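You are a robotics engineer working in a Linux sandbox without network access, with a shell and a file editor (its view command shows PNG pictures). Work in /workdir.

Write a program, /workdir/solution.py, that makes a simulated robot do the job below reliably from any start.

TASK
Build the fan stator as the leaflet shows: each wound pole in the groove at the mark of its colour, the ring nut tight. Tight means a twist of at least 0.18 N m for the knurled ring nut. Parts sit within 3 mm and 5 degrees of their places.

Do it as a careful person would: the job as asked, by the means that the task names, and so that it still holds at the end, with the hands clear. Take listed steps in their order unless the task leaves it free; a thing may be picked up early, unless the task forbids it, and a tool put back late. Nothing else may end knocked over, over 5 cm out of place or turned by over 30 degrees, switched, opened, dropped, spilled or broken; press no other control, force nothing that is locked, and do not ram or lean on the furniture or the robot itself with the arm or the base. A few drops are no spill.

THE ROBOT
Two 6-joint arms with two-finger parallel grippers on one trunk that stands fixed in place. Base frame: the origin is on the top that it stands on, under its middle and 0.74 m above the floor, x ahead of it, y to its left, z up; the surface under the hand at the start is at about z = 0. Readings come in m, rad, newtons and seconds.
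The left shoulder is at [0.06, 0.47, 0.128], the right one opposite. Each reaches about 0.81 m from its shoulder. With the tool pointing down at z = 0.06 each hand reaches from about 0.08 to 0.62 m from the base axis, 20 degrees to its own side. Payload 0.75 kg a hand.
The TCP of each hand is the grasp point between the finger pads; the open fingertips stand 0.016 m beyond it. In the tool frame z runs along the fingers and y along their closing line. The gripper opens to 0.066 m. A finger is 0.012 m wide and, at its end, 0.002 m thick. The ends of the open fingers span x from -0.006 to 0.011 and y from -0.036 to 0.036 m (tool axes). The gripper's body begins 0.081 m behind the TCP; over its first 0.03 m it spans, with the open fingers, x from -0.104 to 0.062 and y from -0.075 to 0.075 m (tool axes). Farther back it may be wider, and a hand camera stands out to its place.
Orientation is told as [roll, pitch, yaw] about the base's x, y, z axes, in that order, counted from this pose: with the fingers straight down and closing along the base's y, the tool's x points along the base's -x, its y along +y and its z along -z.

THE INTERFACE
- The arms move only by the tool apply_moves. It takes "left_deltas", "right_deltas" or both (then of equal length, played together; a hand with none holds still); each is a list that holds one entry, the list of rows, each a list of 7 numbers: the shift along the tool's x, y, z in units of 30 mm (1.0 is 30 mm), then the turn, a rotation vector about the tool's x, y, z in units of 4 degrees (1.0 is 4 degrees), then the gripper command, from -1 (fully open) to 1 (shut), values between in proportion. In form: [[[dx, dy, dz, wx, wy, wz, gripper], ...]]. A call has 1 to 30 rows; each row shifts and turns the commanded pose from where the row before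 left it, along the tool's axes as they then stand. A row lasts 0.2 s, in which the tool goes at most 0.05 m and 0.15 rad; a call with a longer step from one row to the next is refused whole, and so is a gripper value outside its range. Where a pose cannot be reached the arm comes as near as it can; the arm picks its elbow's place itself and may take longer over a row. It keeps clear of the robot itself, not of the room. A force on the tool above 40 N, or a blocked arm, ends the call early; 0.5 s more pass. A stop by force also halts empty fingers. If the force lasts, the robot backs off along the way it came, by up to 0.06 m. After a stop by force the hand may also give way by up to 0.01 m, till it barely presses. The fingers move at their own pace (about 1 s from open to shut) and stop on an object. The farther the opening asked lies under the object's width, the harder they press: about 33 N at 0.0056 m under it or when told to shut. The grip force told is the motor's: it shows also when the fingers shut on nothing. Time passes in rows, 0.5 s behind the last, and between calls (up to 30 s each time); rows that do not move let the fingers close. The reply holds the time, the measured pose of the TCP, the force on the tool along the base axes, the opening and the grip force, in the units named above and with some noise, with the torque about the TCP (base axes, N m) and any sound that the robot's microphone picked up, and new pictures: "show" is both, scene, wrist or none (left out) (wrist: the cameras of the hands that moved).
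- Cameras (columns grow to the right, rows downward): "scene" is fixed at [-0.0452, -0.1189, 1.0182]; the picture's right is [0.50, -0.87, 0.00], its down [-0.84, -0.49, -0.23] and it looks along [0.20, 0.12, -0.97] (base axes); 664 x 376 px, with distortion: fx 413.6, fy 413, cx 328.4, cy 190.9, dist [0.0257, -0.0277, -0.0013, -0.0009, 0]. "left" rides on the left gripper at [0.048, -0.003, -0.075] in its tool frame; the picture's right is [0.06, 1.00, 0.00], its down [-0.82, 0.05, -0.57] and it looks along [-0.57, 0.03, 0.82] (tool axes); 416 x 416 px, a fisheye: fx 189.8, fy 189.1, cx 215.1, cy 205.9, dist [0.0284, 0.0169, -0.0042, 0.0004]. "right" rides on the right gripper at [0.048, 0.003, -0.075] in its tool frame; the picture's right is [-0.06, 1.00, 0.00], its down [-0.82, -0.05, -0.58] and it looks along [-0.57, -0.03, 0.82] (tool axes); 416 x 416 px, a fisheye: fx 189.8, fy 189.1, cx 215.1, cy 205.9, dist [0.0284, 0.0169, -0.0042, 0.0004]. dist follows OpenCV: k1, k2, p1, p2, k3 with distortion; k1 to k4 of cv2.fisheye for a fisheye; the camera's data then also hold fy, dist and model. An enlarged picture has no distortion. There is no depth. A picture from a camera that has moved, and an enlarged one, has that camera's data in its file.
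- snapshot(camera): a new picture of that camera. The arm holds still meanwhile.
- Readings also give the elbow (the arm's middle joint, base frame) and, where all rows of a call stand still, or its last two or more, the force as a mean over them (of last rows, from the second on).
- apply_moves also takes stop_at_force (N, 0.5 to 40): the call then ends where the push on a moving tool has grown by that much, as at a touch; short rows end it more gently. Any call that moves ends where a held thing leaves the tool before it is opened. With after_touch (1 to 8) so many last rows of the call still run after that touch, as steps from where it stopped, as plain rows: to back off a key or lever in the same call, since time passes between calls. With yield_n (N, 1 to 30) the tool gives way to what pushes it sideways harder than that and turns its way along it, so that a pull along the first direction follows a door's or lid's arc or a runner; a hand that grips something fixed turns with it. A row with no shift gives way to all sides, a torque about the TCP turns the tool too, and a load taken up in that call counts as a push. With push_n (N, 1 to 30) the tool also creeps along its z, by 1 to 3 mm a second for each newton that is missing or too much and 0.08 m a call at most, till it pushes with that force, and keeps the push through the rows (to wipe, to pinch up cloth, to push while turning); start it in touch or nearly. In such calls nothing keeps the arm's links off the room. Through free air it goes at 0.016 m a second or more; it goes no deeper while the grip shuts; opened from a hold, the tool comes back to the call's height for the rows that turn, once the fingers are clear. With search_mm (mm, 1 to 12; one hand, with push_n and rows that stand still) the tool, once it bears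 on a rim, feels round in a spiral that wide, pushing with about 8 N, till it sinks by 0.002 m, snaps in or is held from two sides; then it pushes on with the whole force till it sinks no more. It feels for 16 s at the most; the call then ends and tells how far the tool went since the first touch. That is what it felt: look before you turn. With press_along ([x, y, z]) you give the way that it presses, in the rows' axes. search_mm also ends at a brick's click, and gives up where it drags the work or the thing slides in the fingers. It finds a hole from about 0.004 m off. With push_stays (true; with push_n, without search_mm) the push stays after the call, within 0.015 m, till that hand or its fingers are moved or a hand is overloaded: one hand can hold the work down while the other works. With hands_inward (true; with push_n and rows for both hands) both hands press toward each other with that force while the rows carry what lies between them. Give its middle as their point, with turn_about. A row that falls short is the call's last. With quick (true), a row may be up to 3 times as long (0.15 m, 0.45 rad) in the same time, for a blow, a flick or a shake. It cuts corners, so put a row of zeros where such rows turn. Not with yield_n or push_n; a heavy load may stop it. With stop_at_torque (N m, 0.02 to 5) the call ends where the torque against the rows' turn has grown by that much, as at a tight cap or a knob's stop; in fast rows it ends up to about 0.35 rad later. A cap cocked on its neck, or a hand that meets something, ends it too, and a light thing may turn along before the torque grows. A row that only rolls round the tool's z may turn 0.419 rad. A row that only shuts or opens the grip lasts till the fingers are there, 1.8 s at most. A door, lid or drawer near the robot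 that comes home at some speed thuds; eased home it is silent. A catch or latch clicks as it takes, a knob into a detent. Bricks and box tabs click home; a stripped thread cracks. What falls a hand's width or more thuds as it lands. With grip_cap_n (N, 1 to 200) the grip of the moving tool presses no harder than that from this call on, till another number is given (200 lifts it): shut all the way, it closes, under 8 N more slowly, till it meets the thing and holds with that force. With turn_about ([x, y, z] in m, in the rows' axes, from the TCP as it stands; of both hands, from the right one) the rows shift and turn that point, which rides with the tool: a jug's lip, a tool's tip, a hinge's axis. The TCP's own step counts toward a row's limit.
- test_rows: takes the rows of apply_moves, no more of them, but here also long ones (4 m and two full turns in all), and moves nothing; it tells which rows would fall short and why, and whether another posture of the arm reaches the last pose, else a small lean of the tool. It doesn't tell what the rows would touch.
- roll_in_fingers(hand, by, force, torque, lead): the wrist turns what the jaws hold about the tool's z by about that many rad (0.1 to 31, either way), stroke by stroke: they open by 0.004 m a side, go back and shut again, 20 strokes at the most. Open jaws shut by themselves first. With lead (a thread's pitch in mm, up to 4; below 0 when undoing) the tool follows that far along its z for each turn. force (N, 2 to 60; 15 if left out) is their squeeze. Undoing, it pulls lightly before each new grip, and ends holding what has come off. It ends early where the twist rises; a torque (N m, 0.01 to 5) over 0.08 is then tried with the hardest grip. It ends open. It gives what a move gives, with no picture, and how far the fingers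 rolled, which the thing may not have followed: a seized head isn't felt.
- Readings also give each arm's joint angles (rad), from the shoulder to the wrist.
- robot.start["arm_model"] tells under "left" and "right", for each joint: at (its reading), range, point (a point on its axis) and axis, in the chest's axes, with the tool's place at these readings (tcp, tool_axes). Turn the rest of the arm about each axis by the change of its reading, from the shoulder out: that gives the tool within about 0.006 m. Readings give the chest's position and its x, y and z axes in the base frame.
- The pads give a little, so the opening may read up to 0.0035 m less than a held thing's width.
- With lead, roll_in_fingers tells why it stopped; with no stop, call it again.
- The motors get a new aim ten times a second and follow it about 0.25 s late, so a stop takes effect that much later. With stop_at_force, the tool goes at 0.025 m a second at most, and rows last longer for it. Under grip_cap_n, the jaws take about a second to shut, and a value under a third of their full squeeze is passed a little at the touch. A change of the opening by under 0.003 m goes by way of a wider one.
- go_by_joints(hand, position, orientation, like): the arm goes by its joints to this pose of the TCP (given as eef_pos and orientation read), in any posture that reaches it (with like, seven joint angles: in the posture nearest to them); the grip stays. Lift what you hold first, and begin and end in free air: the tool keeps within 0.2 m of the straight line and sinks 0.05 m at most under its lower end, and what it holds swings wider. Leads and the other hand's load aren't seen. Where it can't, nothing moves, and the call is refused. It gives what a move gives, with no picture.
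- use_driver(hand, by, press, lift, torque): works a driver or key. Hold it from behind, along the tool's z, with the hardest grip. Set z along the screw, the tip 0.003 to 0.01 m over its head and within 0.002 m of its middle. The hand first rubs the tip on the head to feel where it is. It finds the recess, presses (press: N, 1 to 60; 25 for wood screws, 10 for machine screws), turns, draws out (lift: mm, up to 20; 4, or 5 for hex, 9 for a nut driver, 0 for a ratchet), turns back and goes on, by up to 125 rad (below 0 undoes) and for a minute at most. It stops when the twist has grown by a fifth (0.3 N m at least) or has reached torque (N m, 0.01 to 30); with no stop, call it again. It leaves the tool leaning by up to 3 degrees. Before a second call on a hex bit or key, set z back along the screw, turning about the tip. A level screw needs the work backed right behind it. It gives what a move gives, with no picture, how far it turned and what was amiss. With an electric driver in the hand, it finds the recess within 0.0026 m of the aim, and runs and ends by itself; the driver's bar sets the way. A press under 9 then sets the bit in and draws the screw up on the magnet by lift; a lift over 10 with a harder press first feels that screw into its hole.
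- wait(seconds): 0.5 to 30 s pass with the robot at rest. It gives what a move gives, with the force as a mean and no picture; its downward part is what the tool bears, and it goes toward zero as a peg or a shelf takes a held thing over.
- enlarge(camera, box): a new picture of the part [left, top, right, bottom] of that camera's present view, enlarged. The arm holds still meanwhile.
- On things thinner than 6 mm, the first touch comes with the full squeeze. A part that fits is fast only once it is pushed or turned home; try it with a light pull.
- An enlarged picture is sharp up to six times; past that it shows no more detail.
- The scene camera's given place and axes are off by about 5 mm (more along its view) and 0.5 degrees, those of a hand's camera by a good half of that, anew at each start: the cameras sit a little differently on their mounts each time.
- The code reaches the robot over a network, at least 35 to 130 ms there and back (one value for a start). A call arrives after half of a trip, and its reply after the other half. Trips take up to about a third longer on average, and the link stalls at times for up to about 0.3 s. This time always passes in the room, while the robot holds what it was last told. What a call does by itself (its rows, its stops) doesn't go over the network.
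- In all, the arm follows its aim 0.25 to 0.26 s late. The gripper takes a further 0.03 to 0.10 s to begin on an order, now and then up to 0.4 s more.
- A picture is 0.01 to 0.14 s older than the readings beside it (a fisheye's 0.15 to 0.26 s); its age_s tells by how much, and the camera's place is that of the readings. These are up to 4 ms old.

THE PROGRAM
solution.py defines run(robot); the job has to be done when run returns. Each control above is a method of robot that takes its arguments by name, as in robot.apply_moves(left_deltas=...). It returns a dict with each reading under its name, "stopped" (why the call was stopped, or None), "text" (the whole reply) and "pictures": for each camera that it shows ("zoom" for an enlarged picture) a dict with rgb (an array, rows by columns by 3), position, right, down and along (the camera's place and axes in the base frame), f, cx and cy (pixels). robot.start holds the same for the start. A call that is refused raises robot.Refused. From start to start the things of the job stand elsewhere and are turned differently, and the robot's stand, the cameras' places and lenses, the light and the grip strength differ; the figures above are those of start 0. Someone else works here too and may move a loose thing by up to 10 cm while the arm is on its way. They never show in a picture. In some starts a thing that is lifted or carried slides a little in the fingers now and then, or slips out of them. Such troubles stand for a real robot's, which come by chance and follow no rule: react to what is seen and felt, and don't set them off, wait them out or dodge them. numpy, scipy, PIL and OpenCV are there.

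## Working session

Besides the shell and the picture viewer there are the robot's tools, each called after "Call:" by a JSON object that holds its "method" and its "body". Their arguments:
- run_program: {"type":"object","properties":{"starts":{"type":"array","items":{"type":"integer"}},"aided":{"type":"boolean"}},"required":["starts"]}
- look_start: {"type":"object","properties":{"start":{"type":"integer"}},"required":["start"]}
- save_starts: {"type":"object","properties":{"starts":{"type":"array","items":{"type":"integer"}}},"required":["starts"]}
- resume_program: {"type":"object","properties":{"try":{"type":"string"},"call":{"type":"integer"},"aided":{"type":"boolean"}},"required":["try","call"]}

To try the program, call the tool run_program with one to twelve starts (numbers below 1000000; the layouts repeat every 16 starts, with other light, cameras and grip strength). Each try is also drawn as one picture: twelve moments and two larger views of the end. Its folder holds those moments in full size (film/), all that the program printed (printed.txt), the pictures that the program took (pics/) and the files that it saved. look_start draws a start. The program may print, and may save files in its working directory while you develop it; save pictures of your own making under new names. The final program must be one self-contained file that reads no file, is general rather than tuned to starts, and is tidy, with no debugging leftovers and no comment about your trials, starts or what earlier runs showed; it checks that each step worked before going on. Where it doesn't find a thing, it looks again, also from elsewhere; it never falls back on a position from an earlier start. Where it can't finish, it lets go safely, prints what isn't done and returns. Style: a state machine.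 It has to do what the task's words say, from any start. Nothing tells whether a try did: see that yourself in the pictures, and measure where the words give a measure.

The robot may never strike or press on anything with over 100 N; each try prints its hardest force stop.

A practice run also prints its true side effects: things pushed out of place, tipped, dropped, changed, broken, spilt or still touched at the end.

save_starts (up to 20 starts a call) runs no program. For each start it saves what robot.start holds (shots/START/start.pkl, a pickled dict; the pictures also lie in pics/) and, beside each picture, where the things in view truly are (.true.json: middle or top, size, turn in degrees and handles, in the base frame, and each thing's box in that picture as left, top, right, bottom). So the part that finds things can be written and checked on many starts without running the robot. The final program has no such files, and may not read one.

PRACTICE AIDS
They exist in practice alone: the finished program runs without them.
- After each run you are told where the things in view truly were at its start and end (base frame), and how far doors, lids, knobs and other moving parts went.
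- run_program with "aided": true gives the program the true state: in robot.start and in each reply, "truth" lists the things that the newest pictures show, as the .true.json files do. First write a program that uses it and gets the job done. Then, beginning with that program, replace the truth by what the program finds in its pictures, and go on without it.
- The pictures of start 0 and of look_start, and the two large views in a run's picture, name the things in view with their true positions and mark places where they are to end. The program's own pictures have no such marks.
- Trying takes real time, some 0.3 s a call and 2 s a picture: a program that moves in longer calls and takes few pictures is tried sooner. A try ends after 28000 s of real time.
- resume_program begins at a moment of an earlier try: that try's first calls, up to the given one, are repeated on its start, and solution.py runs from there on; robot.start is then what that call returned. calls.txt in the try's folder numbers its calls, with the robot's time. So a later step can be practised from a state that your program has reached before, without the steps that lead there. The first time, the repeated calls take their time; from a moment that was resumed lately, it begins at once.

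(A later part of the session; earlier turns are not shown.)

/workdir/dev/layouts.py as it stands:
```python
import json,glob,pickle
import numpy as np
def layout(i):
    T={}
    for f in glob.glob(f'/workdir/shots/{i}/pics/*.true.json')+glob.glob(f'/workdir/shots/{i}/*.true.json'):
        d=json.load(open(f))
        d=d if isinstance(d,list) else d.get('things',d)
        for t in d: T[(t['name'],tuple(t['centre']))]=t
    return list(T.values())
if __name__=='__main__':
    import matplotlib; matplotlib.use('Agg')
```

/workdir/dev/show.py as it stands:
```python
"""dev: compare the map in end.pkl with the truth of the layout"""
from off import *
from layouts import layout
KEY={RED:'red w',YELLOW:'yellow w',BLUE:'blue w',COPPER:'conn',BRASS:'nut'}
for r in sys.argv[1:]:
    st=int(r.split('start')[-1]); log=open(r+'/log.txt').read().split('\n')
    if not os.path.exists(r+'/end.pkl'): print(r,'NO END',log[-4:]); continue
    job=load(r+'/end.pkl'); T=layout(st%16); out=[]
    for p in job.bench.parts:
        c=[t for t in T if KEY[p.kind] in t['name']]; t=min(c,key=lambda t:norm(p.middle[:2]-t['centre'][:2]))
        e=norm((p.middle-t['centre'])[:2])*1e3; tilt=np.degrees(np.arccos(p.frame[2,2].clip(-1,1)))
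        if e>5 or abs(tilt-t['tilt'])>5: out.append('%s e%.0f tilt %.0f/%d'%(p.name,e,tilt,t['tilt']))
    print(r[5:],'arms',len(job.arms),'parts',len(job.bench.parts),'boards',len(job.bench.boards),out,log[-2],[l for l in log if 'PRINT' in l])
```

Call:
{"method": "run_program", "body": {"starts": [0,1,2,3,4,5,6,7], "aided": true}}

```text
start 0: the program ran to its end; ended at 89 s after 58 calls; force stops 0; side effects: none; picture: runs/025_start0/film.png
truly, at the start (base frame, m): red wound pole middle [0.272, 0.266, 0.031], turned 179.0 degrees; yellow wound pole middle [0.098, 0.335, 0.012], turned 88.0 degrees; blue wound pole middle [0.146, -0.185, 0.031], turned -11.0 degrees; red wound pole middle [0.175, 0.122, 0.023], turned -91.0 degrees; yellow wound pole middle [0.228, -0.345, 0.023], turned -160.0 degrees; blue wound pole middle [0.27, 0.354, 0.031], turned 3.0 degrees; red wound pole middle [0.112, -0.08, 0.019], turned -129.0 degrees; yellow wound pole middle [0.283, 0.128, 0.015], turned 3.0 degrees; blue wound pole middle [0.22, 0.239, 0.031], turned 9.0 degrees; connection ring middle [0.282, -0.102, 0.013], turned -109.0 degrees; knurled ring nut middle [0.287, -0.289, 0.013], turned -158.0 degrees; stator leaflet middle [0.48, 0.044, 0.133], turned -88.0 degrees; stator hub stand middle [0.22, 0.04, 0.034], turned -90.0 degrees; ring board middle [0.232, -0.181, 0.004], turned -92.0 degrees; pole board middle [0.228, 0.264, 0.004], turned -87.0 degrees
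truly, at the end (base frame, m): red wound pole middle [0.272, 0.266, 0.031], turned 179.0 degrees; yellow wound pole middle [0.098, 0.335, 0.012], turned 88.0 degrees; blue wound pole middle [0.146, -0.185, 0.031], turned -11.0 degrees; red wound pole middle [0.175, 0.122, 0.023], turned -91.0 degrees; yellow wound pole middle [0.228, -0.345, 0.023], turned -160.0 degrees; blue wound pole middle [0.27, 0.354, 0.031], turned 3.0 degrees; red wound pole middle [0.112, -0.08, 0.019], turned -129.0 degrees; yellow wound pole middle [0.283, 0.128, 0.015], turned 3.0 degrees; blue wound pole middle [0.22, 0.239, 0.031], turned 9.0 degrees; connection ring middle [0.282, -0.102, 0.013], turned -109.0 degrees; knurled ring nut middle [0.287, -0.289, 0.013], turned -158.0 degrees; ring board middle [0.232, -0.181, 0.004], turned -92.0 degrees; pole board middle [0.228, 0.264, 0.004], turned -87.0 degrees; stator hub stand middle [0.22, 0.04, 0.034], turned -90.0 degrees; stator leaflet middle [0.48, 0.044, 0.133], turned -88.0 degrees

start 1: the program ran to its end; ended at 105 s after 69 calls; force stops 0; side effects: none; picture: runs/025_start1/film.png
truly, at the start (base frame, m): red wound pole middle [0.338, 0.292, 0.025], turned -178.0 degrees; yellow wound pole middle [0.186, 0.365, 0.031], turned -89.0 degrees; blue wound pole middle [0.091, -0.156, 0.023], turned 48.0 degrees; red wound pole middle [0.142, 0.129, 0.019], turned -19.0 degrees; yellow wound pole middle [0.164, -0.342, 0.023], turned 75.0 degrees; blue wound pole middle [0.361, 0.4, 0.023], turned 140.0 degrees; red wound pole middle [0.138, -0.043, 0.012], turned 15.0 degrees; yellow wound pole middle [0.316, 0.222, 0.031], turned 80.0 degrees; blue wound pole middle [0.222, 0.262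, 0.031], turned 109.0 degrees; connection ring middle [0.278, -0.14, 0.013], turned -7.0 degrees; knurled ring nut middle [0.276, -0.207, 0.015], turned -166.0 degrees; stator leaflet middle [0.474, 0.031, 0.133], turned -83.0 degrees; stator hub stand middle [0.22, 0.04, 0.034], turned -90.0 degrees; ring board middle [0.22, -0.175, 0.004], turned -90.0 degrees; pole board middle [0.233, 0.266, 0.004], turned -91.0 degrees; grease tin middle [0.61, -0.46, 0.03], turned -78.0 degrees
truly, at the end (base frame, m): red wound pole middle [0.338, 0.292, 0.025], turned -178.0 degrees; yellow wound pole middle [0.186, 0.365, 0.031], turned -89.0 degrees; blue wound pole middle [0.091, -0.156, 0.023], turned 48.0 degrees; red wound pole middle [0.142, 0.129, 0.019], turned -19.0 degrees; yellow wound pole middle [0.164, -0.342, 0.023], turned 75.0 degrees; blue wound pole middle [0.361, 0.4, 0.023], turned 140.0 degrees; red wound pole middle [0.138, -0.043, 0.012], turned 15.0 degrees; yellow wound pole middle [0.316, 0.222, 0.031], turned 80.0 degrees; blue wound pole middle [0.222, 0.262, 0.031], turned 109.0 degrees; connection ring middle [0.278, -0.14, 0.013], turned -7.0 degrees; knurled ring nut middle [0.276, -0.207, 0.015], turned -166.0 degrees; pole board middle [0.233, 0.266, 0.004], turned -91.0 degrees; flux tin middle [0.54, -0.54, 0.018], turned -78.0 degrees; grease tin middle [0.61, -0.46, 0.03], turned -78.0 degrees; ring board middle [0.22, -0.175, 0.004], turned -90.0 degrees; varnish tin middle [0.59, 0.57, 0.06], turned -78.0 degrees

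start 2: the program ran to its end; ended at 101 s after 76 calls; force stops 0; side effects: none; picture: runs/025_start2/film.png
truly, at the start (base frame, m): red wound pole middle [0.207, 0.312, 0.031], turned -87.0 degrees; yellow wound pole middle [0.032, 0.337, 0.023], turned 40.0 degrees; blue wound pole middle [0.123, -0.154, 0.023], turned 100.0 degrees; red wound pole middle [0.101, 0.198, 0.019], turned -116.0 degrees; yellow wound pole middle [0.172, -0.257, 0.031], turned 168.0 degrees; blue wound pole middle [0.308, 0.418, 0.023], turned 78.0 degrees; red wound pole middle [0.069, 0.103, 0.023], turned -116.0 degrees; yellow wound pole middle [0.248, 0.25, 0.031], turned -83.0 degrees; blue wound pole middle [0.1, 0.277, 0.023], turned -162.0 degrees; connection ring middle [0.259, -0.184, 0.013], turned -85.0 degrees; knurled ring nut middle [0.255, -0.254, 0.015], turned -100.0 degrees; stator leaflet middle [0.481, 0.055, 0.133], turned -86.0 degrees; stator hub stand middle [0.22, 0.04, 0.034], turned -90.0 degrees; flux tin middle [0.54, -0.54, 0.018], turned -78.0 degrees; pole board middle [0.22, 0.255, 0.004], turned -90.0 degrees; grease tin middle [0.61, -0.46, 0.03], turned -78.0 degrees
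truly, at the end (base frame, m): red wound pole middle [0.207, 0.312, 0.031], turned -87.0 degrees; yellow wound pole middle [0.032, 0.337, 0.023], turned 40.0 degrees; blue wound pole middle [0.123, -0.154, 0.023], turned 100.0 degrees; red wound pole middle [0.101, 0.198, 0.019], turned -116.0 degrees; yellow wound pole middle [0.172, -0.257, 0.031], turned 168.0 degrees; blue wound pole middle [0.308, 0.418, 0.023], turned 78.0 degrees; red wound pole middle [0.069, 0.103, 0.023], turned -116.0 degrees; yellow wound pole middle [0.248, 0.25, 0.031], turned -83.0 degrees; blue wound pole middle [0.1, 0.277, 0.023], turned -162.0 degrees; connection ring middle [0.259, -0.184, 0.013], turned -85.0 degrees; knurled ring nut middle [0.255, -0.254, 0.015], turned -100.0 degrees; pole board middle [0.22, 0.255, 0.004], turned -90.0 degrees; flux tin middle [0.54, -0.54, 0.018], turned -78.0 degrees; ring board middle [0.226, -0.2, 0.004], turned -100.0 degrees; grease tin middle [0.61, -0.46, 0.03], turned -78.0 degrees; varnish tin middle [0.59, 0.57, 0.06], turned -78.0 degrees

start 3: the program ran to its end; ended at 89 s after 60 calls; force stops 0; side effects: none; picture: runs/025_start3/film.png
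truly, at the start (base frame, m): red wound pole middle [0.286, 0.217, 0.031], turned 76.0 degrees; yellow wound pole middle [0.157, 0.277, 0.012], turned -74.0 degrees; blue wound pole middle [0.058, -0.14, 0.023], turned -64.0 degrees; red wound pole middle [0.135, 0.093, 0.023], turned 158.0 degrees; yellow wound pole middle [0.037, -0.315, 0.023], turned 52.0 degrees; blue wound pole middle [0.274, 0.32, 0.031], turned 131.0 degrees; red wound pole middle [0.233, -0.216, 0.031], turned -118.0 degrees; yellow wound pole middle [0.3, 0.124, 0.031], turned 45.0 degrees; blue wound pole middle [0.146, 0.173, 0.023], turned -58.0 degrees; connection ring middle [0.32, -0.223, 0.013], turned 140.0 degrees; knurled ring nut middle [0.208, -0.393, 0.007], turned -149.0 degrees; varnish tin middle [0.64, 0.52, 0.06], turned -78.0 degrees; pole board middle [0.281, 0.224, 0.004], turned -97.0 degrees; ring board middle [0.27, -0.225, 0.004], turned -90.0 degrees
truly, at the end (base frame, m): red wound pole middle [0.286, 0.217, 0.031], turned 76.0 degrees; yellow wound pole middle [0.157, 0.277, 0.012], turned -74.0 degrees; blue wound pole middle [0.058, -0.14, 0.023], turned -64.0 degrees; red wound pole middle [0.135, 0.093, 0.023], turned 158.0 degrees; yellow wound pole middle [0.037, -0.315, 0.023], turned 52.0 degrees; blue wound pole middle [0.274, 0.32, 0.031], turned 131.0 degrees; red wound pole middle [0.233, -0.216, 0.031], turned -118.0 degrees; yellow wound pole middle [0.3, 0.124, 0.031], turned 45.0 degrees; blue wound pole middle [0.146, 0.173, 0.023], turned -58.0 degrees; connection ring middle [0.32, -0.223, 0.013], turned 140.0 degrees; knurled ring nut middle [0.208, -0.393, 0.007], turned -149.0 degrees; ring board middle [0.27, -0.225, 0.004],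 turned -90.0 degrees; pole board middle [0.281, 0.224, 0.004], turned -97.0 degrees; stator hub stand middle [0.27, -0.01, 0.034], turned -90.0 degrees; varnish tin middle [0.64, 0.52, 0.06], turned -78.0 degrees; stator leaflet middle [0.504, -0.038, 0.133], turned -92.0 degrees

start 4: the program ran to its end; ended at 86 s after 60 calls; force stops 0; side effects: none; picture: runs/025_start4/film.png
truly, at the start (base frame, m): red wound pole middle [0.326, 0.213, 0.031], turned 179.0 degrees; yellow wound pole middle [0.107, 0.282, 0.023], turned 120.0 degrees; blue wound pole middle [0.257, -0.236, 0.031], turned -64.0 degrees; red wound pole middle [0.272, 0.073, 0.018], turned 20.0 degrees; yellow wound pole middle [0.036, -0.177, 0.023], turned -98.0 degrees; blue wound pole middle [0.322, 0.279, 0.031], turned -175.0 degrees; red wound pole middle [0.171, -0.133, 0.012], turned -136.0 degrees; yellow wound pole middle [0.33, 0.148, 0.031], turned -174.0 degrees; blue wound pole middle [0.096, 0.065, 0.023], turned -71.0 degrees; connection ring middle [0.319, -0.165, 0.013], turned -123.0 degrees; knurled ring nut middle [0.299, -0.31, 0.015], turned -29.0 degrees; stator hub stand middle [0.27, -0.01, 0.034], turned -90.0 degrees; stator leaflet middle [0.524, 0.01, 0.133], turned -92.0 degrees; pole board middle [0.282, 0.211, 0.004], turned -87.0 degrees; ring board middle [0.28, -0.235, 0.004], turned -95.0 degrees; flux tin middle [0.59, -0.59, 0.018], turned -78.0 degrees
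truly, at the end (base frame, m): red wound pole middle [0.326, 0.213, 0.031], turned 179.0 degrees; yellow wound pole middle [0.107, 0.282, 0.023], turned 120.0 degrees; blue wound pole middle [0.257, -0.236, 0.031], turned -64.0 degrees; red wound pole middle [0.272, 0.073, 0.018], turned 20.0 degrees; yellow wound pole middle [0.036, -0.177, 0.023], turned -98.0 degrees; blue wound pole middle [0.322, 0.279, 0.031], turned -175.0 degrees; red wound pole middle [0.171, -0.133, 0.012], turned -136.0 degrees; yellow wound pole middle [0.33, 0.148, 0.031], turned -174.0 degrees; blue wound pole middle [0.096, 0.065, 0.023], turned -71.0 degrees; connection ring middle [0.319, -0.165, 0.013], turned -123.0 degrees; knurled ring nut middle [0.299, -0.31, 0.015], turned -29.0 degrees; ring board middle [0.28, -0.235, 0.004], turned -95.0 degrees; pole board middle [0.282, 0.211, 0.004], turned -87.0 degrees; stator hub stand middle [0.27, -0.01, 0.034], turned -90.0 degrees; varnish tin middle [0.64, 0.52, 0.06], turned -78.0 degrees; stator leaflet middle [0.524, 0.01, 0.133], turned -92.0 degrees

start 5: the program ran to its end; ended at 42 s after 25 calls; force stops 0; side effects: none; picture: runs/025_start5/film.png
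truly, at the start (base frame, m): red wound pole middle [0.296, 0.339, 0.031], turned -87.0 degrees; yellow wound pole middle [0.252, 0.421, 0.031], turned -170.0 degrees; blue wound pole middle [0.099, -0.153, 0.023], turned 31.0 degrees; red wound pole middle [0.123, 0.179, 0.023], turned -46.0 degrees; yellow wound pole middle [0.125, -0.265, 0.023], turned 151.0 degrees; blue wound pole middle [0.355, 0.451, 0.012], turned -174.0 degrees; red wound pole middle [0.151, -0.013, 0.023], turned 110.0 degrees; yellow wound pole middle [0.309, 0.248, 0.031], turned 173.0 degrees; blue wound pole middle [0.237, 0.327, 0.031], turned 171.0 degrees; connection ring middle [0.256, -0.029, 0.013], turned -75.0 degrees; knurled ring nut middle [0.287, -0.186, 0.015], turned -1.0 degrees; ring board middle [0.264, -0.128, 0.004], turned -86.0 degrees; stator hub stand middle [0.27, 0.09, 0.034], turned -90.0 degrees; pole board middle [0.276, 0.32, 0.004], turned -100.0 degrees; stator leaflet middle [0.53, 0.076, 0.133], turned -81.0 degrees
truly, at the end (base frame, m): red wound pole middle [0.296, 0.339, 0.031], turned -87.0 degrees; yellow wound pole middle [0.252, 0.421, 0.031], turned -170.0 degrees; blue wound pole middle [0.099, -0.153, 0.023], turned 31.0 degrees; red wound pole middle [0.123, 0.179, 0.023], turned -46.0 degrees; yellow wound pole middle [0.125, -0.265, 0.023], turned 151.0 degrees; blue wound pole middle [0.355, 0.451, 0.012], turned -174.0 degrees; red wound pole middle [0.151, -0.013, 0.023], turned 110.0 degrees; yellow wound pole middle [0.309, 0.248, 0.031], turned 173.0 degrees; blue wound pole middle [0.237, 0.327, 0.031], turned 171.0 degrees; connection ring middle [0.256, -0.029, 0.013], turned -75.0 degrees; knurled ring nut middle [0.287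, -0.186, 0.015], turned -1.0 degrees; stator hub stand middle [0.27, 0.09, 0.034], turned -90.0 degrees; pole board middle [0.276, 0.32, 0.004], turned -100.0 degrees; ring board middle [0.264, -0.128, 0.004], turned -86.0 degrees; stator leaflet middle [0.53, 0.076, 0.133], turned -81.0 degrees
Not finished: the right camera could not be calibrated

start 6: the program ran to its end; ended at 93 s after 63 calls; force stops 0; side effects: none; picture: runs/025_start6/film.png
truly, at the start (base frame, m): red wound pole middle [0.348, 0.205, 0.031], turned 26.0 degrees; yellow wound pole middle [0.231, 0.294, 0.031], turned 125.0 degrees; blue wound pole middle [0.276, -0.26, 0.031], turned 74.0 degrees; red wound pole middle [0.161, 0.085, 0.023], turned -86.0 degrees; yellow wound pole middle [0.163, -0.271, 0.023], turned -85.0 degrees; blue wound pole middle [0.406, 0.267, 0.023], turned 24.0 degrees; red wound pole middle [0.215, -0.138, 0.031], turned 171.0 degrees; yellow wound pole middle [0.292, 0.109, 0.031], turned -51.0 degrees; blue wound pole middle [0.231, 0.205, 0.031], turned -179.0 degrees; connection ring middle [0.317, -0.149, 0.013], turned -144.0 degrees; knurled ring nut middle [0.355, -0.255, 0.015], turned 41.0 degrees; stator hub stand middle [0.27, -0.01, 0.034], turned -90.0 degrees; stator leaflet middle [0.5, -0.01, 0.133], turned -90.0 degrees; ring board middle [0.281, -0.222, 0.004], turned -75.0 degrees; pole board middle [0.27, 0.205, 0.004], turned -90.0 degrees
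truly, at the end (base frame, m): red wound pole middle [0.348, 0.205, 0.031], turned 26.0 degrees; yellow wound pole middle [0.231, 0.294, 0.031], turned 125.0 degrees; blue wound pole middle [0.276, -0.26, 0.031], turned 74.0 degrees; red wound pole middle [0.161, 0.085, 0.023], turned -86.0 degrees; yellow wound pole middle [0.163, -0.271, 0.023], turned -85.0 degrees; blue wound pole middle [0.406, 0.267, 0.023], turned 24.0 degrees; red wound pole middle [0.215, -0.138, 0.031], turned 171.0 degrees; yellow wound pole middle [0.292, 0.109, 0.031], turned -51.0 degrees; blue wound pole middle [0.231, 0.205, 0.031], turned -179.0 degrees; connection ring middle [0.317, -0.149, 0.013], turned -144.0 degrees; knurled ring nut middle [0.355, -0.255, 0.015], turned 41.0 degrees; ring board middle [0.281, -0.222, 0.004], turned -75.0 degrees; pole board middle [0.27, 0.205, 0.004], turned -90.0 degrees; stator hub stand middle [0.27, -0.01, 0.034], turned -90.0 degrees; varnish tin middle [0.64, 0.52, 0.06], turned -78.0 degrees; stator leaflet middle [0.5, -0.01, 0.133], turned -90.0 degrees

start 7: the program ran to its end; ended at 108 s after 77 calls; force stops 0; side effects: none; picture: runs/025_start7/film.png
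truly, at the start (base frame, m): red wound pole middle [0.314, 0.228, 0.031], turned 170.0 degrees; yellow wound pole middle [0.161, 0.328, 0.012], turned -121.0 degrees; blue wound pole middle [0.214, -0.23, 0.031], turned 108.0 degrees; red wound pole middle [0.21, 0.21, 0.031], turned -70.0 degrees; yellow wound pole middle [0.229, -0.398, 0.019], turned 167.0 degrees; blue wound pole middle [0.273, 0.35, 0.026], turned -114.0 degrees; red wound pole middle [0.058, -0.092, 0.023], turned -122.0 degrees; yellow wound pole middle [0.272, 0.166, 0.031], turned 141.0 degrees; blue wound pole middle [0.098, 0.213, 0.023], turned -35.0 degrees; connection ring middle [0.321, -0.186, 0.013], turned 40.0 degrees; knurled ring nut middle [0.311, -0.269, 0.015], turned -87.0 degrees; stator hub stand middle [0.27, -0.01, 0.034], turned -90.0 degrees; stator leaflet middle [0.491, -0.005, 0.133], turned -90.0 degrees; pole board middle [0.269, 0.233, 0.004], turned -96.0 degrees; ring board middle [0.276, -0.255, 0.004], turned -87.0 degrees
truly, at the end (base frame, m): red wound pole middle [0.314, 0.228, 0.031], turned 170.0 degrees; yellow wound pole middle [0.161, 0.328, 0.012], turned -121.0 degrees; blue wound pole middle [0.214, -0.23, 0.031], turned 108.0 degrees; red wound pole middle [0.21, 0.21, 0.031], turned -70.0 degrees; yellow wound pole middle [0.229, -0.398, 0.019], turned 167.0 degrees; blue wound pole middle [0.273, 0.35, 0.026], turned -114.0 degrees; red wound pole middle [0.058, -0.092, 0.023], turned -122.0 degrees; yellow wound pole middle [0.272, 0.166, 0.031], turned 141.0 degrees; blue wound pole middle [0.098, 0.213, 0.023], turned -35.0 degrees; connection ring middle [0.321, -0.186, 0.013], turned 40.0 degrees; knurled ring nut middle [0.311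, -0.269, 0.015], turned -87.0 degrees; pole board middle [0.269, 0.233, 0.004], turned -96.0 degrees; ring board middle [0.276, -0.255, 0.004], turned -87.0 degrees; flux tin middle [0.59, -0.59, 0.018], turned -78.0 degrees; grease tin middle [0.66, -0.51, 0.03], turned -78.0 degrees; varnish tin middle [0.64, 0.52, 0.06], turned -78.0 degrees
```

```bash
cd /workdir && python dev/show.py runs/025_start*; cut -c1-200 runs/025_start5/log.txt; grep -h fixtures runs/025*/log.txt | sed 's/array//g'
```

```text
025_start0 arms 2 parts 11 boards 2 ['yellow pole e8 tilt 77/81', 'blue pole e5 tilt 0/0'] [58 t89] END real 112 []
025_start1 arms 2 parts 11 boards 2 [] [69 t105] END real 125 []
025_start2 arms 2 parts 11 boards 2 ['yellow pole e5 tilt 1/0', 'red pole e6 tilt 1/0', 'blue pole e9 tilt 1/0', 'blue pole e6 tilt 1/0', 'red pole e5 tilt 1/0', 'blue pole e5 tilt 2/0', 'connection ring e7 tilt 1/0', 'ring nut e7 tilt 1/0'] [76 t101] END real 133 []
025_start3 arms 2 parts 11 boards 2 ['connection ring e9 tilt 1/0', 'ring nut e8 tilt 3/0', 'red pole e8 tilt 1/0', 'yellow pole e9 tilt 90/90', 'blue pole e9 tilt 0/0', 'blue pole e2 tilt 22/0', 'yellow pole e11 tilt 1/0', 'red pole e9 tilt 0/0', 'yellow pole e5 tilt 13/0', 'blue pole e9 tilt 0/0'] [60 t88] END real 113 []
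025_start4 arms 2 parts 11 boards 2 ['ring nut e5 tilt 1/0', 'red pole e5 tilt 71/70'] [60 t86] END real 111 []
025_start5 arms 2 parts 0 boards 0 [] [25 t42] END real 31 ['[25 t42] PRINT Not finished: the right camera could not be calibrated']
025_start6 arms 2 parts 11 boards 2 ['red pole e6 tilt 2/0', 'ring nut e5 tilt 1/0', 'connection ring e8 tilt 1/0'] [63 t92] END real 118 []
025_start7 arms 2 parts 11 boards 2 ['yellow pole e5 tilt 90/90', 'blue pole e7 tilt 27/24', 'ring nut e413 tilt 80/0'] [77 t108] END real 141 []
[0 t0] STATE find_hub real 0
[4 t2]   sight hub scene [272.5  94.5   1.1] 0.49
[4 t2] STATE clear_arms real 3
[6 t7] STATE calibrate real 5
[8 t11]   sight hub left [267.5  86.5   5.7] 0.59
[10 t14]   sight hub left [261.8  88.1  -0.6] 0.58
[12 t18]   sight hub left [267.9  90.   -0.4] 0.61
[15 t26]   sight hub left [266.4  91.7  -0.1] 0.63
[16 t26]   tips left True [ 3.7  0.4 12.4] 0.65
[19 t29]   sight hub left [265.7  91.3   0.3] 0.62
[23 t38]   sight hub right [269.   95.1  -2.7] 0.55
[25 t42]   sight hub right [272.7  88.7   0.7] 0.57
[25 t42] PRINT Not finished: the right camera could not be calibrated
[25 t42] END real 31
[35 t57]   fixtures False [(([370.,  51.]), 0), (([219.,  40.]), 0), (([232., 270.]), 94), (([ 228., -178.]), 86)] cpu 4.2
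[58 t89]   fixtures True [(([385.,  40.]), 2), (([219.,  40.]), 0), (([232., 266.]), 94), (([ 228., -182.]), 86)] cpu 3.7
[35 t58]   fixtures True [(([374.,  22.]), 7), (([219.,  41.]), 0), (([ 216., -178.]), 88), (([232., 266.]), 88)] cpu 4.0
[69 t105]   fixtures True [(([378.,  20.]), 6), (([219.,  41.]), 0), (([232., 266.]), 88), (([ 216., -178.]), 92)] cpu 3.7
[35 t54]   fixtures False [(([376.,  40.]), 0), (([224.,  43.]), 0), (([216., 254.]), 88), (([ 212., -198.]), 80)] cpu 4.1
[76 t101]   fixtures True [(([386.,  48.]), 6), (([224.,  43.]), 0), (([216., 258.]), 90), (([ 232., -198.]), 80)] cpu 3.9
[35 t55]   fixtures True [(([413., -33.]), -3), (([278., -12.]), 0), (([292., 222.]), 82), (([ 272., -230.]), 88)] cpu 3.9
[60 t88]   fixtures True [(([413., -41.]), -3), (([278., -12.]), 0), (([ 276., -230.]), 88), (([288., 222.]), 84)] cpu 3.6
[35 t54]   fixtures True [(([429.,  -8.]), -2), (([273., -12.]), 0), (([284., 210.]), 92), (([ 280., -242.]), 84)] cpu 4.3
[60 t86]   fixtures True [(([429.,   4.]), -2), (([273., -12.]), 0), (([284., 210.]), 92), (([ 280., -242.]), 84)] cpu 3.7
[35 t57]   fixtures True [(([409.,   2.]), 0), (([275.,  -9.]), 0), (([276., 210.]), 90), (([ 284., -222.]), 104)] cpu 4.1
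[63 t92]   fixtures True [(([409., -10.]), 0), (([275.,  -9.]), 0), (([ 284., -222.]), 104), (([272., 206.]), 90)] cpu 3.3
[35 t57]   fixtures False [(([426., -10.]), 0), (([269., -10.]), 0), (([280., 242.]), 86), (([ 272., -254.]), 92)] cpu 4.0
[77 t108]   fixtures True [(([397.,  -8.]), -2), (([269., -10.]), 0), (([ 272., -254.]), 92), (([272., 234.]), 82)] cpu 3.6
```

```bash
cd /workdir && grep -h "examine.* ring" runs/025*/log.txt | sed "s/('up', array(//; s/np.float64//; s/connection //" | cut -c1-150 | awk '{print}' | sort -k5,7 | head -60; grep -h "examine.*pole" runs/025*/log.txt | awk '{print $7, $8}' | sort | uniq -c | tr '\n' ';'
```

```text
[40 t64]   examine right ring OK 0.36 [ 329. -224.   14.] [0.01, 0.01, 1.  ]), 'low', (9.0)) true-err [ 9. -1.  1.] tilt 0 cpu 0.7
[41 t63]   examine right ring OK 0.36 [ 322. -168.   11.] [ 0.03, -0.01,  1.  ]), 'low', (5.2)) true-err [ 3. -3. -2.] tilt 0 cpu 0.8
[42 t67]   examine right ring OK 0.44 [ 279. -100.   14.] [-0.01, -0.  ,  1.  ]), 'low', (8.5)) true-err [-3.  2.  1.] tilt 0 cpu 0.7
[63 t92]   examine right ring OK 0.44 [ 325. -151.   12.] [0.01, 0.  , 1.  ]), 'low', (6.5)) true-err [ 8. -2. -1.] tilt 0 cpu 0.5
[66 t95]   examine right ring OK 0.45 [ 322. -188.   12.] [ 0.01, -0.  ,  1.  ]), 'low', (7.0)) true-err [ 1. -2. -1.] tilt 0 cpu 0.7
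[68 t90]   examine right ring OK 0.53 [ 266. -184.   11.] [0.01, 0.01, 1.  ]), 'low', (6.0)) true-err [ 7. -0. -2.] tilt 0 cpu 0.6
[40 t68]   examine right ring OK 0.68 [ 277. -139.   13.] [ 0.01, -0.02,  1.  ]), 'low', (7.0)) true-err [-1.  1. -0.] tilt 0 cpu 0.7
[41 t68]   examine right ring no 0.04 [118. -63.   5.] [-0.43,  0.25,  0.87]), 'low', (-12.8)) true-err [-160.   77.   -8.] tilt 0 cpu 0.7
[60 t86]   examine left ring no 0.04 [  71. -125.    7.] [0.  , 0.49, 0.87]), 'low', (-10.7)) true-err [-250.   61.   -6.] tilt 0 cpu 0.6
[67 t95]   examine right ring no 0.04 [ 224. -396.   10.] [-0.45, -0.26,  0.86]), 'low', (-8.2)) true-err [ -97. -210.   -3.] tilt 0 cpu 0.7
[41 t64]   examine right ring no 0.05 [ 235. -218.   10.] [-0.02, -0.54,  0.84]), 'low', (-8.6)) true-err [-85.   5.  -3.] tilt 0 cpu 0.7
[41 t67]   examine right ring no 0.05 [ 178. -263.   14.] [0.43, 0.28, 0.86]), 'low', (-3.7)) true-err [-139. -114.    1.] tilt 0 cpu 0.6
[42 t64]   examine right ring no 0.05 [ 231. -160.   12.] [ 0.43, -0.24,  0.87]), 'low', (-5.9)) true-err [-28.  24.  -1.] tilt 0 cpu 0.6
[42 t66]   examine right ring no 0.05 [ 229. -395.    6.] [ 0.04, -0.53,  0.85]), 'low', (-12.7)) true-err [ -92. -209.   -7.] tilt 0 cpu 0.7
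[51 t75]   examine left ring no 0.05 [182. 370.   9.] [-0.02, -0.48,  0.88]), 'low', (-8.7)) true-err [-96. 510.  -4.] tilt 0 cpu 0.7
[53 t76]   examine left ring no 0.05 [149.  82.  12.] [-0.42,  0.25,  0.87]), 'low', (-5.8)) true-err [-168.  231.   -1.] tilt 0 cpu 0.5
[54 t72]   examine left ring no 0.05 [59. 81. 10.] [ 0.01, -0.52,  0.86]), 'low', (-7.9)) true-err [-200.  265.   -3.] tilt 0 cpu 0.5
[61 t81]   examine left ring no 0.05 [ 25. 336.  12.] [-0.43, -0.25,  0.87]), 'low', (-5.9)) true-err [-234.  520.   -1.] tilt 0 cpu 0.7
[41 t64]   examine right ring no 0.06 [ 128. -142.   11.] [0.41, 0.26, 0.88]), 'low', (-6.6)) true-err [-131.   42.   -2.] tilt 0 cpu 0.6
[55 t72]   examine left ring no 0.07 [ 21. 338.   8.] [0.01, 0.05, 1.  ]), 'low', (2.1)) true-err [-238.  522.   -5.] tilt 0 cpu 0.5
[56 t84]   examine left ring no 0.08 [131. -44.  11.] [-0.45, -0.23,  0.86]), 'low', (-7.1)) true-err [-147.   96.   -2.] tilt 0 cpu 0.6
[40 t64]   examine right ring no 0.14 [ 269. -176.    7.] [0.38, 0.26, 0.89]), 'low', (-9.7)) true-err [10.  8. -6.] tilt 0 cpu 0.7
[41 t66]   examine right ring no 0.29 [ 320. -182.   10.] [-0.31,  0.37,  0.87]), 'low', (-7.6)) true-err [-1.  4. -3.] tilt 0 cpu 0.8
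[42 t63]   examine right ring nut OK 0.63 [ 299. -315.    9.] [ 0.01, -0.01,  1.  ]), 'low', (2.8)) true-err [ 0. -5. -6.] tilt 0 cpu 1.0
[42 t64]   examine right ring nut OK 0.53 [ 216. -390.   10.] [0.03, 0.04, 1.  ]), 'low', (2.5)) true-err [8. 3. 3.] tilt 0 cpu 1.1
[43 t67]   examine right ring nut OK 0.49 [ 283. -287.   11.] [0.02, 0.51, 0.86]), 'low', (-1.4)) true-err [-4.  2. -2.] tilt 30 cpu 0.9
[44 t67]   examine right ring nut OK 0.71 [ 360. -254.   10.] [0.01, 0.02, 1.  ]), 'low', (3.4)) true-err [ 5.  1. -5.] tilt 0 cpu 1.0
[45 t66]   examine right ring nut OK 0.39 [ 420. -156.   13.] [-0.98, -0.  ,  0.2 ]), 'low', (-1.9)) true-err [109. 113.  -2.] tilt 0 cpu 0.9
[52 t75]   examine left ring nut OK 0.47 [168. 367.  10.] [-0.01, -0.98,  0.2 ]), 'low', (-4.4)) true-err [-108.  574.   -5.] tilt 0 cpu 0.9
[55 t79]   examine left ring nut OK 0.53 [408. 134.  12.] [-0.99,  0.  ,  0.15]), 'low', (-2.8)) true-err [ 97. 403.  -3.] tilt 0 cpu 0.9
[62 t94]   examine right ring nut OK 0.58 [ 277. -207.   10.] [-0.01, -0.  ,  1.  ]), 'low', (3.8)) true-err [ 1. -0. -5.] tilt 0 cpu 0.9
[69 t90]   examine right ring nut OK 0.60 [ 262. -256.   11.] [-0.01,  0.  ,  1.  ]), 'low', (4.3)) true-err [ 7. -2. -4.] tilt 0 cpu 0.9
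[69 t95]   examine right ring nut OK 0.45 [ 313. -271.   12.] [-0.01,  0.  ,  1.  ]), 'low', (5.1)) true-err [ 2. -2. -3.] tilt 0 cpu 0.8
[77 t108]   examine left ring nut OK 0.42 [407. 133.  10.] [0.69, 0.7 , 0.17]), 'low', (-4.4)) true-err [ 96. 402.  -5.] tilt 0 cpu 0.8
[42 t67]   examine right ring nut no 0.25 [ 170. -275.   11.] [ 0.7 , -0.7 ,  0.12]), 'low', (-3.2)) true-err [-185.  -20.   -4.] tilt 0 cpu 0.8
[43 t63]   examine right ring nut no 0.36 [  37. -173.   11.] [ 0.46, -0.23,  0.86]), 'low', (-1.6)) true-err [-262.  137.   -4.] tilt 0 cpu 0.7
[43 t64]   examine right ring nut no 0.25 [ 279. -175.    9.] [-0.99, -0.  ,  0.16]), 'low', (-5.9)) true-err [24. 79. -6.] tilt 0 cpu 0.9
[43 t66]   examine right ring nut no 0.21 [ 219. -397.    8.] [0.99, 0.02, 0.14]), 'low', (-6.8)) true-err [ -92. -128.   -7.] tilt 0 cpu 1.0
[43 t67]   examine right ring nut no 0.22 [ 329. -167.    9.] [-0.  , -0.97,  0.24]), 'low', (-5.7)) true-err [-26.  88.  -6.] tilt 0 cpu 0.9
[44 t66]   examine right ring nut no 0.28 [ 336. -181.   12.] [-0.98, -0.01,  0.18]), 'low', (-3.0)) true-err [25. 88. -3.] tilt 0 cpu 1.0
[46 t66]   examine right ring nut no 0.35 [ 65. -86.  13.] [0.69, 0.7 , 0.18]), 'low', (-1.6)) true-err [-246.  183.   -2.] tilt 0 cpu 0.9
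[54 t76]   examine left ring nut no 0.27 [162.  96.  14.] [-0.71,  0.7 ,  0.13]), 'low', (-0.7)) true-err [-193.  351.   -1.] tilt 0 cpu 0.8
[54 t79]   examine left ring nut no 0.23 [  59. -136.   13.] [-0.99,  0.  ,  0.15]), 'low', (-2.0)) true-err [-149.  257.    6.] tilt 0 cpu 1.0
[54 t80]   examine left ring nut no 0.27 [280. 136.  14.] [-0.98, -0.01,  0.18]), 'low', (-1.0)) true-err [ -7. 425.   1.] tilt 30 cpu 0.7
[56 t72]   examine left ring nut no 0.29 [ 18. 332.  12.] [0.01, 0.98, 0.18]), 'low', (-2.6)) true-err [-237.  586.   -3.] tilt 0 cpu 0.7
[57 t72]   examine left ring nut no 0.27 [73. 93. 12.] [ 0.7 , -0.71,  0.1 ]), 'low', (-2.6)) true-err [-182.  347.   -3.] tilt 0 cpu 0.9
[57 t84]   examine left ring nut no 0.29 [193. 372.  11.] [-0.99, -0.01,  0.16]), 'low', (-3.3)) true-err [-83. 579.  -4.] tilt 0 cpu 0.9
[62 t81]   examine left ring nut no 0.20 [ 29. 345.  11.] [ 0.45, -0.23,  0.86]), 'low', (-1.3)) true-err [-226.  599.   -4.] tilt 0 cpu 0.7
[68 t95]   examine right ring nut no 0.38 [ 232. -384.   11.] [0.69, 0.69, 0.22]), 'low', (-3.6)) true-err [ -79. -115.   -4.] tilt 0 cpu 0.8
[41 t63]   examine no view ring [  31. -179.    9.]
[60 t86]   examine no view ring nut [407.  29.  11.]
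      1 OK 0.81;      1 OK 0.82;      1 OK 0.85;      2 OK 0.86;      1 OK 0.87;      1 OK 0.89;      1 OK 0.90;      1 OK 0.91;      3 OK 0.92;      4 OK 0.93;      2 OK 0.96;      3 OK 0.97;      3 OK 0.98;      2 OK 0.99;      4 OK 1.00;      2 OK 1.01;      2 OK 1.02;      3 OK 1.04;      3 OK 1.05;      3 OK 1.06;      3 OK 1.07;      3 OK 1.08;      1 OK 1.10;      2 OK 1.11;      6 OK 1.12;      2 OK 1.13;      1 OK 1.14;      2 OK 1.15;      1 OK 1.17;      1 OK 1.22;      1 no 0.00;      1 no 0.42;      1 no 0.49;      1 no 0.50;      2 no 0.53;      1 no 0.55;      1 no 0.57;      2 no 0.62;      1 no 0.66;      1 no 0.69;      1 no 0.70;      1 no 0.71;      1 no 0.73;      1 no 0.74;      1 no 0.75;      2 no 0.79;      3 pole [;      1 pole [-121.;      1 pole [603.;      1 pole [609.;      1 pole [610.;      1 pole [617.;
```

```bash
cd /workdir && grep "examine" runs/025_start[37]/log.txt | sed "s/('up', array(//; s/np.float64//; s/connection //; s/runs.025_//" | cut -c1-170 | grep -v "OK 1\.[0-9]"; cat dev/mont.py
```

```text
start3/log.txt:[38 t64]   examine right red pole no 0.79 [ 234. -216.   19.] [0.15, 0.02, 0.99]), 'low', (-4.6)) true-err [  1.   0. -12.] tilt 0 cpu 0.5
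start3/log.txt:[38 t64]   examine no view yellow pole [  47. -307.   27.]
start3/log.txt:[39 t64]   examine right blue pole no 0.66 [  65. -138.   26.] [-0.2 , -0.24,  0.95]), 'low', (-1.2)) true-err [7. 2. 3.] tilt 0 cpu 0.6
start3/log.txt:[40 t64]   examine right ring OK 0.36 [ 329. -224.   14.] [0.01, 0.01, 1.  ]), 'low', (9.0)) true-err [ 9. -1.  1.] tilt 0 cpu 0.7
start3/log.txt:[41 t64]   examine right ring no 0.05 [ 235. -218.   10.] [-0.02, -0.54,  0.84]), 'low', (-8.6)) true-err [-85.   5.  -3.] tilt 0 cpu 0.7
start3/log.txt:[42 t64]   examine right ring nut OK 0.53 [ 216. -390.   10.] [0.03, 0.04, 1.  ]), 'low', (2.5)) true-err [8. 3. 3.] tilt 0 cpu 1.1
start3/log.txt:[45 t73]   examine no view red pole [617. 483.  27.]
start3/log.txt:[47 t73]   examine left red pole OK 0.99 [138.  91.  20.] [-0.01, -0.02,  1.  ]), 'low', (-2.9)) true-err [ 3. -2. -3.] tilt 0 cpu 0.7
start3/log.txt:[48 t73]   examine left yellow pole OK 0.99 [166. 277.  14.] [0.3 , 0.95, 0.  ]), 'low', (2.1)) true-err [9. 0. 2.] tilt 90 cpu 0.5
start3/log.txt:[49 t73]   examine left blue pole OK 0.93 [283. 319.  30.] [ 0., -0.,  1.]), 'low', (7.3)) true-err [ 9. -1. -1.] tilt 0 cpu 0.5
start3/log.txt:[50 t73]   examine left blue pole OK 0.87 [146. 171.  21.] [-0.07, -0.36,  0.93]), 'low', (-6.2)) true-err [ 0. -2. -2.] tilt 0 cpu 0.4
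start3/log.txt:[54 t79]   examine left ring nut no 0.23 [  59. -136.   13.] [-0.99,  0.  ,  0.15]), 'low', (-2.0)) true-err [-149.  257.    6.] tilt 0 cpu 1.0
start3/log.txt:[59 t88]   examine right yellow pole OK 0.92 [  42. -314.   18.] [ 0.21, -0.04,  0.98]), 'low', (-6.3)) true-err [ 5.  1. -5.] tilt 0 cpu 0.4
start3/log.txt:[60 t88]   examine right blue pole OK 0.98 [  67. -139.   24.] [0., 0., 1.]), 'low', (1.1)) true-err [9. 1. 1.] tilt 0 cpu 0.6
start7/log.txt:[38 t66]   examine right yellow pole no 0.69 [ 231. -392.   26.] [-0.98, -0.08, -0.19]), 'low', (7.0)) true-err [2. 6. 7.] tilt 90 cpu 0.6
start7/log.txt:[39 t66]   examine right yellow pole no 0.49 [  77. -100.   33.] [-0.66,  0.1 ,  0.74]), 'low', (5.1)) true-err [-195. -266.    2.] tilt 0 cpu 0.3
start7/log.txt:[41 t66]   examine right ring no 0.29 [ 320. -182.   10.] [-0.31,  0.37,  0.87]), 'low', (-7.6)) true-err [-1.  4. -3.] tilt 0 cpu 0.8
start7/log.txt:[42 t66]   examine right ring no 0.05 [ 229. -395.    6.] [ 0.04, -0.53,  0.85]), 'low', (-12.7)) true-err [ -92. -209.   -7.] tilt 0 cpu 0.7
start7/log.txt:[43 t66]   examine right ring nut no 0.21 [ 219. -397.    8.] [0.99, 0.02, 0.14]), 'low', (-6.8)) true-err [ -92. -128.   -7.] tilt 0 cpu 1.0
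start7/log.txt:[44 t66]   examine right ring nut no 0.28 [ 336. -181.   12.] [-0.98, -0.01,  0.18]), 'low', (-3.0)) true-err [25. 88. -3.] tilt 0 cpu 1.0
start7/log.txt:[45 t66]   examine right ring nut OK 0.39 [ 420. -156.   13.] [-0.98, -0.  ,  0.2 ]), 'low', (-1.9)) true-err [109. 113.  -2.] tilt 0 cpu 0.9
start7/log.txt:[46 t66]   examine right ring nut no 0.35 [ 65. -86.  13.] [0.69, 0.7 , 0.18]), 'low', (-1.6)) true-err [-246.  183.   -2.] tilt 0 cpu 0.9
start7/log.txt:[49 t79]   examine no view red pole [609. 485.  27.]
start7/log.txt:[54 t79]   examine left blue pole OK 0.90 [102. 215.  23.] [ 0.  , -0.02,  1.  ]), 'low', (0.1)) true-err [ 4.  2. -0.] tilt 0 cpu 0.5
start7/log.txt:[55 t79]   examine left ring nut OK 0.53 [408. 134.  12.] [-0.99,  0.  ,  0.15]), 'low', (-2.8)) true-err [ 97. 403.  -3.] tilt 0 cpu 0.9
start7/log.txt:[58 t86]   examine left red pole no 0.42 [  58. -108.   22.] [0.53, 0.53, 0.67]), 'low', (-3.1)) true-err [  0. -16.  -1.] tilt 0 cpu 0.3
start7/log.txt:[59 t86]   examine left blue pole OK 0.98 [280. 351.  24.] [0.45, 0.11, 0.89]), 'low', (-1.7)) true-err [ 7.  1. -2.] tilt 24 cpu 0.7
start7/log.txt:[60 t86]   examine left ring no 0.04 [  71. -125.    7.] [0.  , 0.49, 0.87]), 'low', (-10.7)) true-err [-250.   61.   -6.] tilt 0 cpu 0.6
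start7/log.txt:[60 t86]   examine no view ring nut [407.  29.  11.]
start7/log.txt:[64 t95]   examine right red pole OK 0.89 [ 59. -89.  23.] [ 0.01, -0.  ,  1.  ]), 'low', (0.4)) true-err [1. 3. 0.] tilt 0 cpu 0.4
start7/log.txt:[65 t95]   examine right yellow pole no 0.00 [ 229. -382.   27.]  true-err [ 0. 16.  8.] tilt 90 cpu 0.1
start7/log.txt:[66 t95]   examine right ring OK 0.45 [ 322. -188.   12.] [ 0.01, -0.  ,  1.  ]), 'low', (7.0)) true-err [ 1. -2. -1.] tilt 0 cpu 0.7
start7/log.txt:[67 t95]   examine right ring no 0.04 [ 224. -396.   10.] [-0.45, -0.26,  0.86]), 'low', (-8.2)) true-err [ -97. -210.   -3.] tilt 0 cpu 0.7
start7/log.txt:[68 t95]   examine right ring nut no 0.38 [ 232. -384.   11.] [0.69, 0.69, 0.22]), 'low', (-3.6)) true-err [ -79. -115.   -4.] tilt 0 cpu 0.8
start7/log.txt:[69 t95]   examine right ring nut OK 0.45 [ 313. -271.   12.] [-0.01,  0.  ,  1.  ]), 'low', (5.1)) true-err [ 2. -2. -3.] tilt 0 cpu 0.8
start7/log.txt:[73 t101]   examine right yellow pole no 0.53 [ 566. -568.   29.] [ 0.89,  0.22, -0.39]), 'low', (10.1)) true-err [ 337. -170.   10.] tilt 90 cpu 0.7
start7/log.txt:[73 t101]   examine no view yellow pole [ -85. -391.   27.]
start7/log.txt:[77 t108]   examine left ring nut OK 0.42 [407. 133.  10.] [0.69, 0.7 , 0.17]), 'low', (-4.4)) true-err [ 96. 402.  -5.] tilt 0 cpu 0.8
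import sys, cv2, numpy as np, glob, os
def mont(ims, cols, out='/tmp/m.png', size=None, names=None):
    if size: ims = [cv2.resize(i, (int(i.shape[1] * size / i.shape[0]), size), interpolation=cv2.INTER_AREA if size < i.shape[0] else cv2.INTER_CUBIC) for i in ims]
    H = max(i.shape[0] for i in ims); W = max(i.shape[1] for i in ims); rows = -(-len(ims) // cols)
    M = np.zeros((H * rows, W * cols, 3), np.uint8)
    for k, i in enumerate(ims):
        y, x = k // cols * H, k % cols * W; M[y:y + i.shape[0], x:x + i.shape[1]] = i
        if names: cv2.putText(M, str(names[k]), (x + 3, y + 14), 0, 0.45, (255, 0, 255), 1)
    cv2.imwrite(out, M)
if __name__ == '__main__':
    fs = sys.argv[3:]
    mont([cv2.imread(f) for f in fs], int(sys.argv[1]), size=int(sys.argv[2]) or None, names=[os.path.basename(f)[:-4] for f in fs])
```

```bash
cd /workdir/runs && python ../dev/mont.py 5 300 025_start7/z045_ex.jpg 025_start7/z055_ex.jpg 025_start7/z077_ex.jpg 025_start1/z052_ex.jpg 025_start7/z038_ex.jpg 025_start3/z038_ex.jpg 025_start3/z039_ex.jpg 025_start3/z050_ex.jpg 025_start3/z059_ex.jpg 025_start7/z041_ex.jpg
```

```text
(no output)
```

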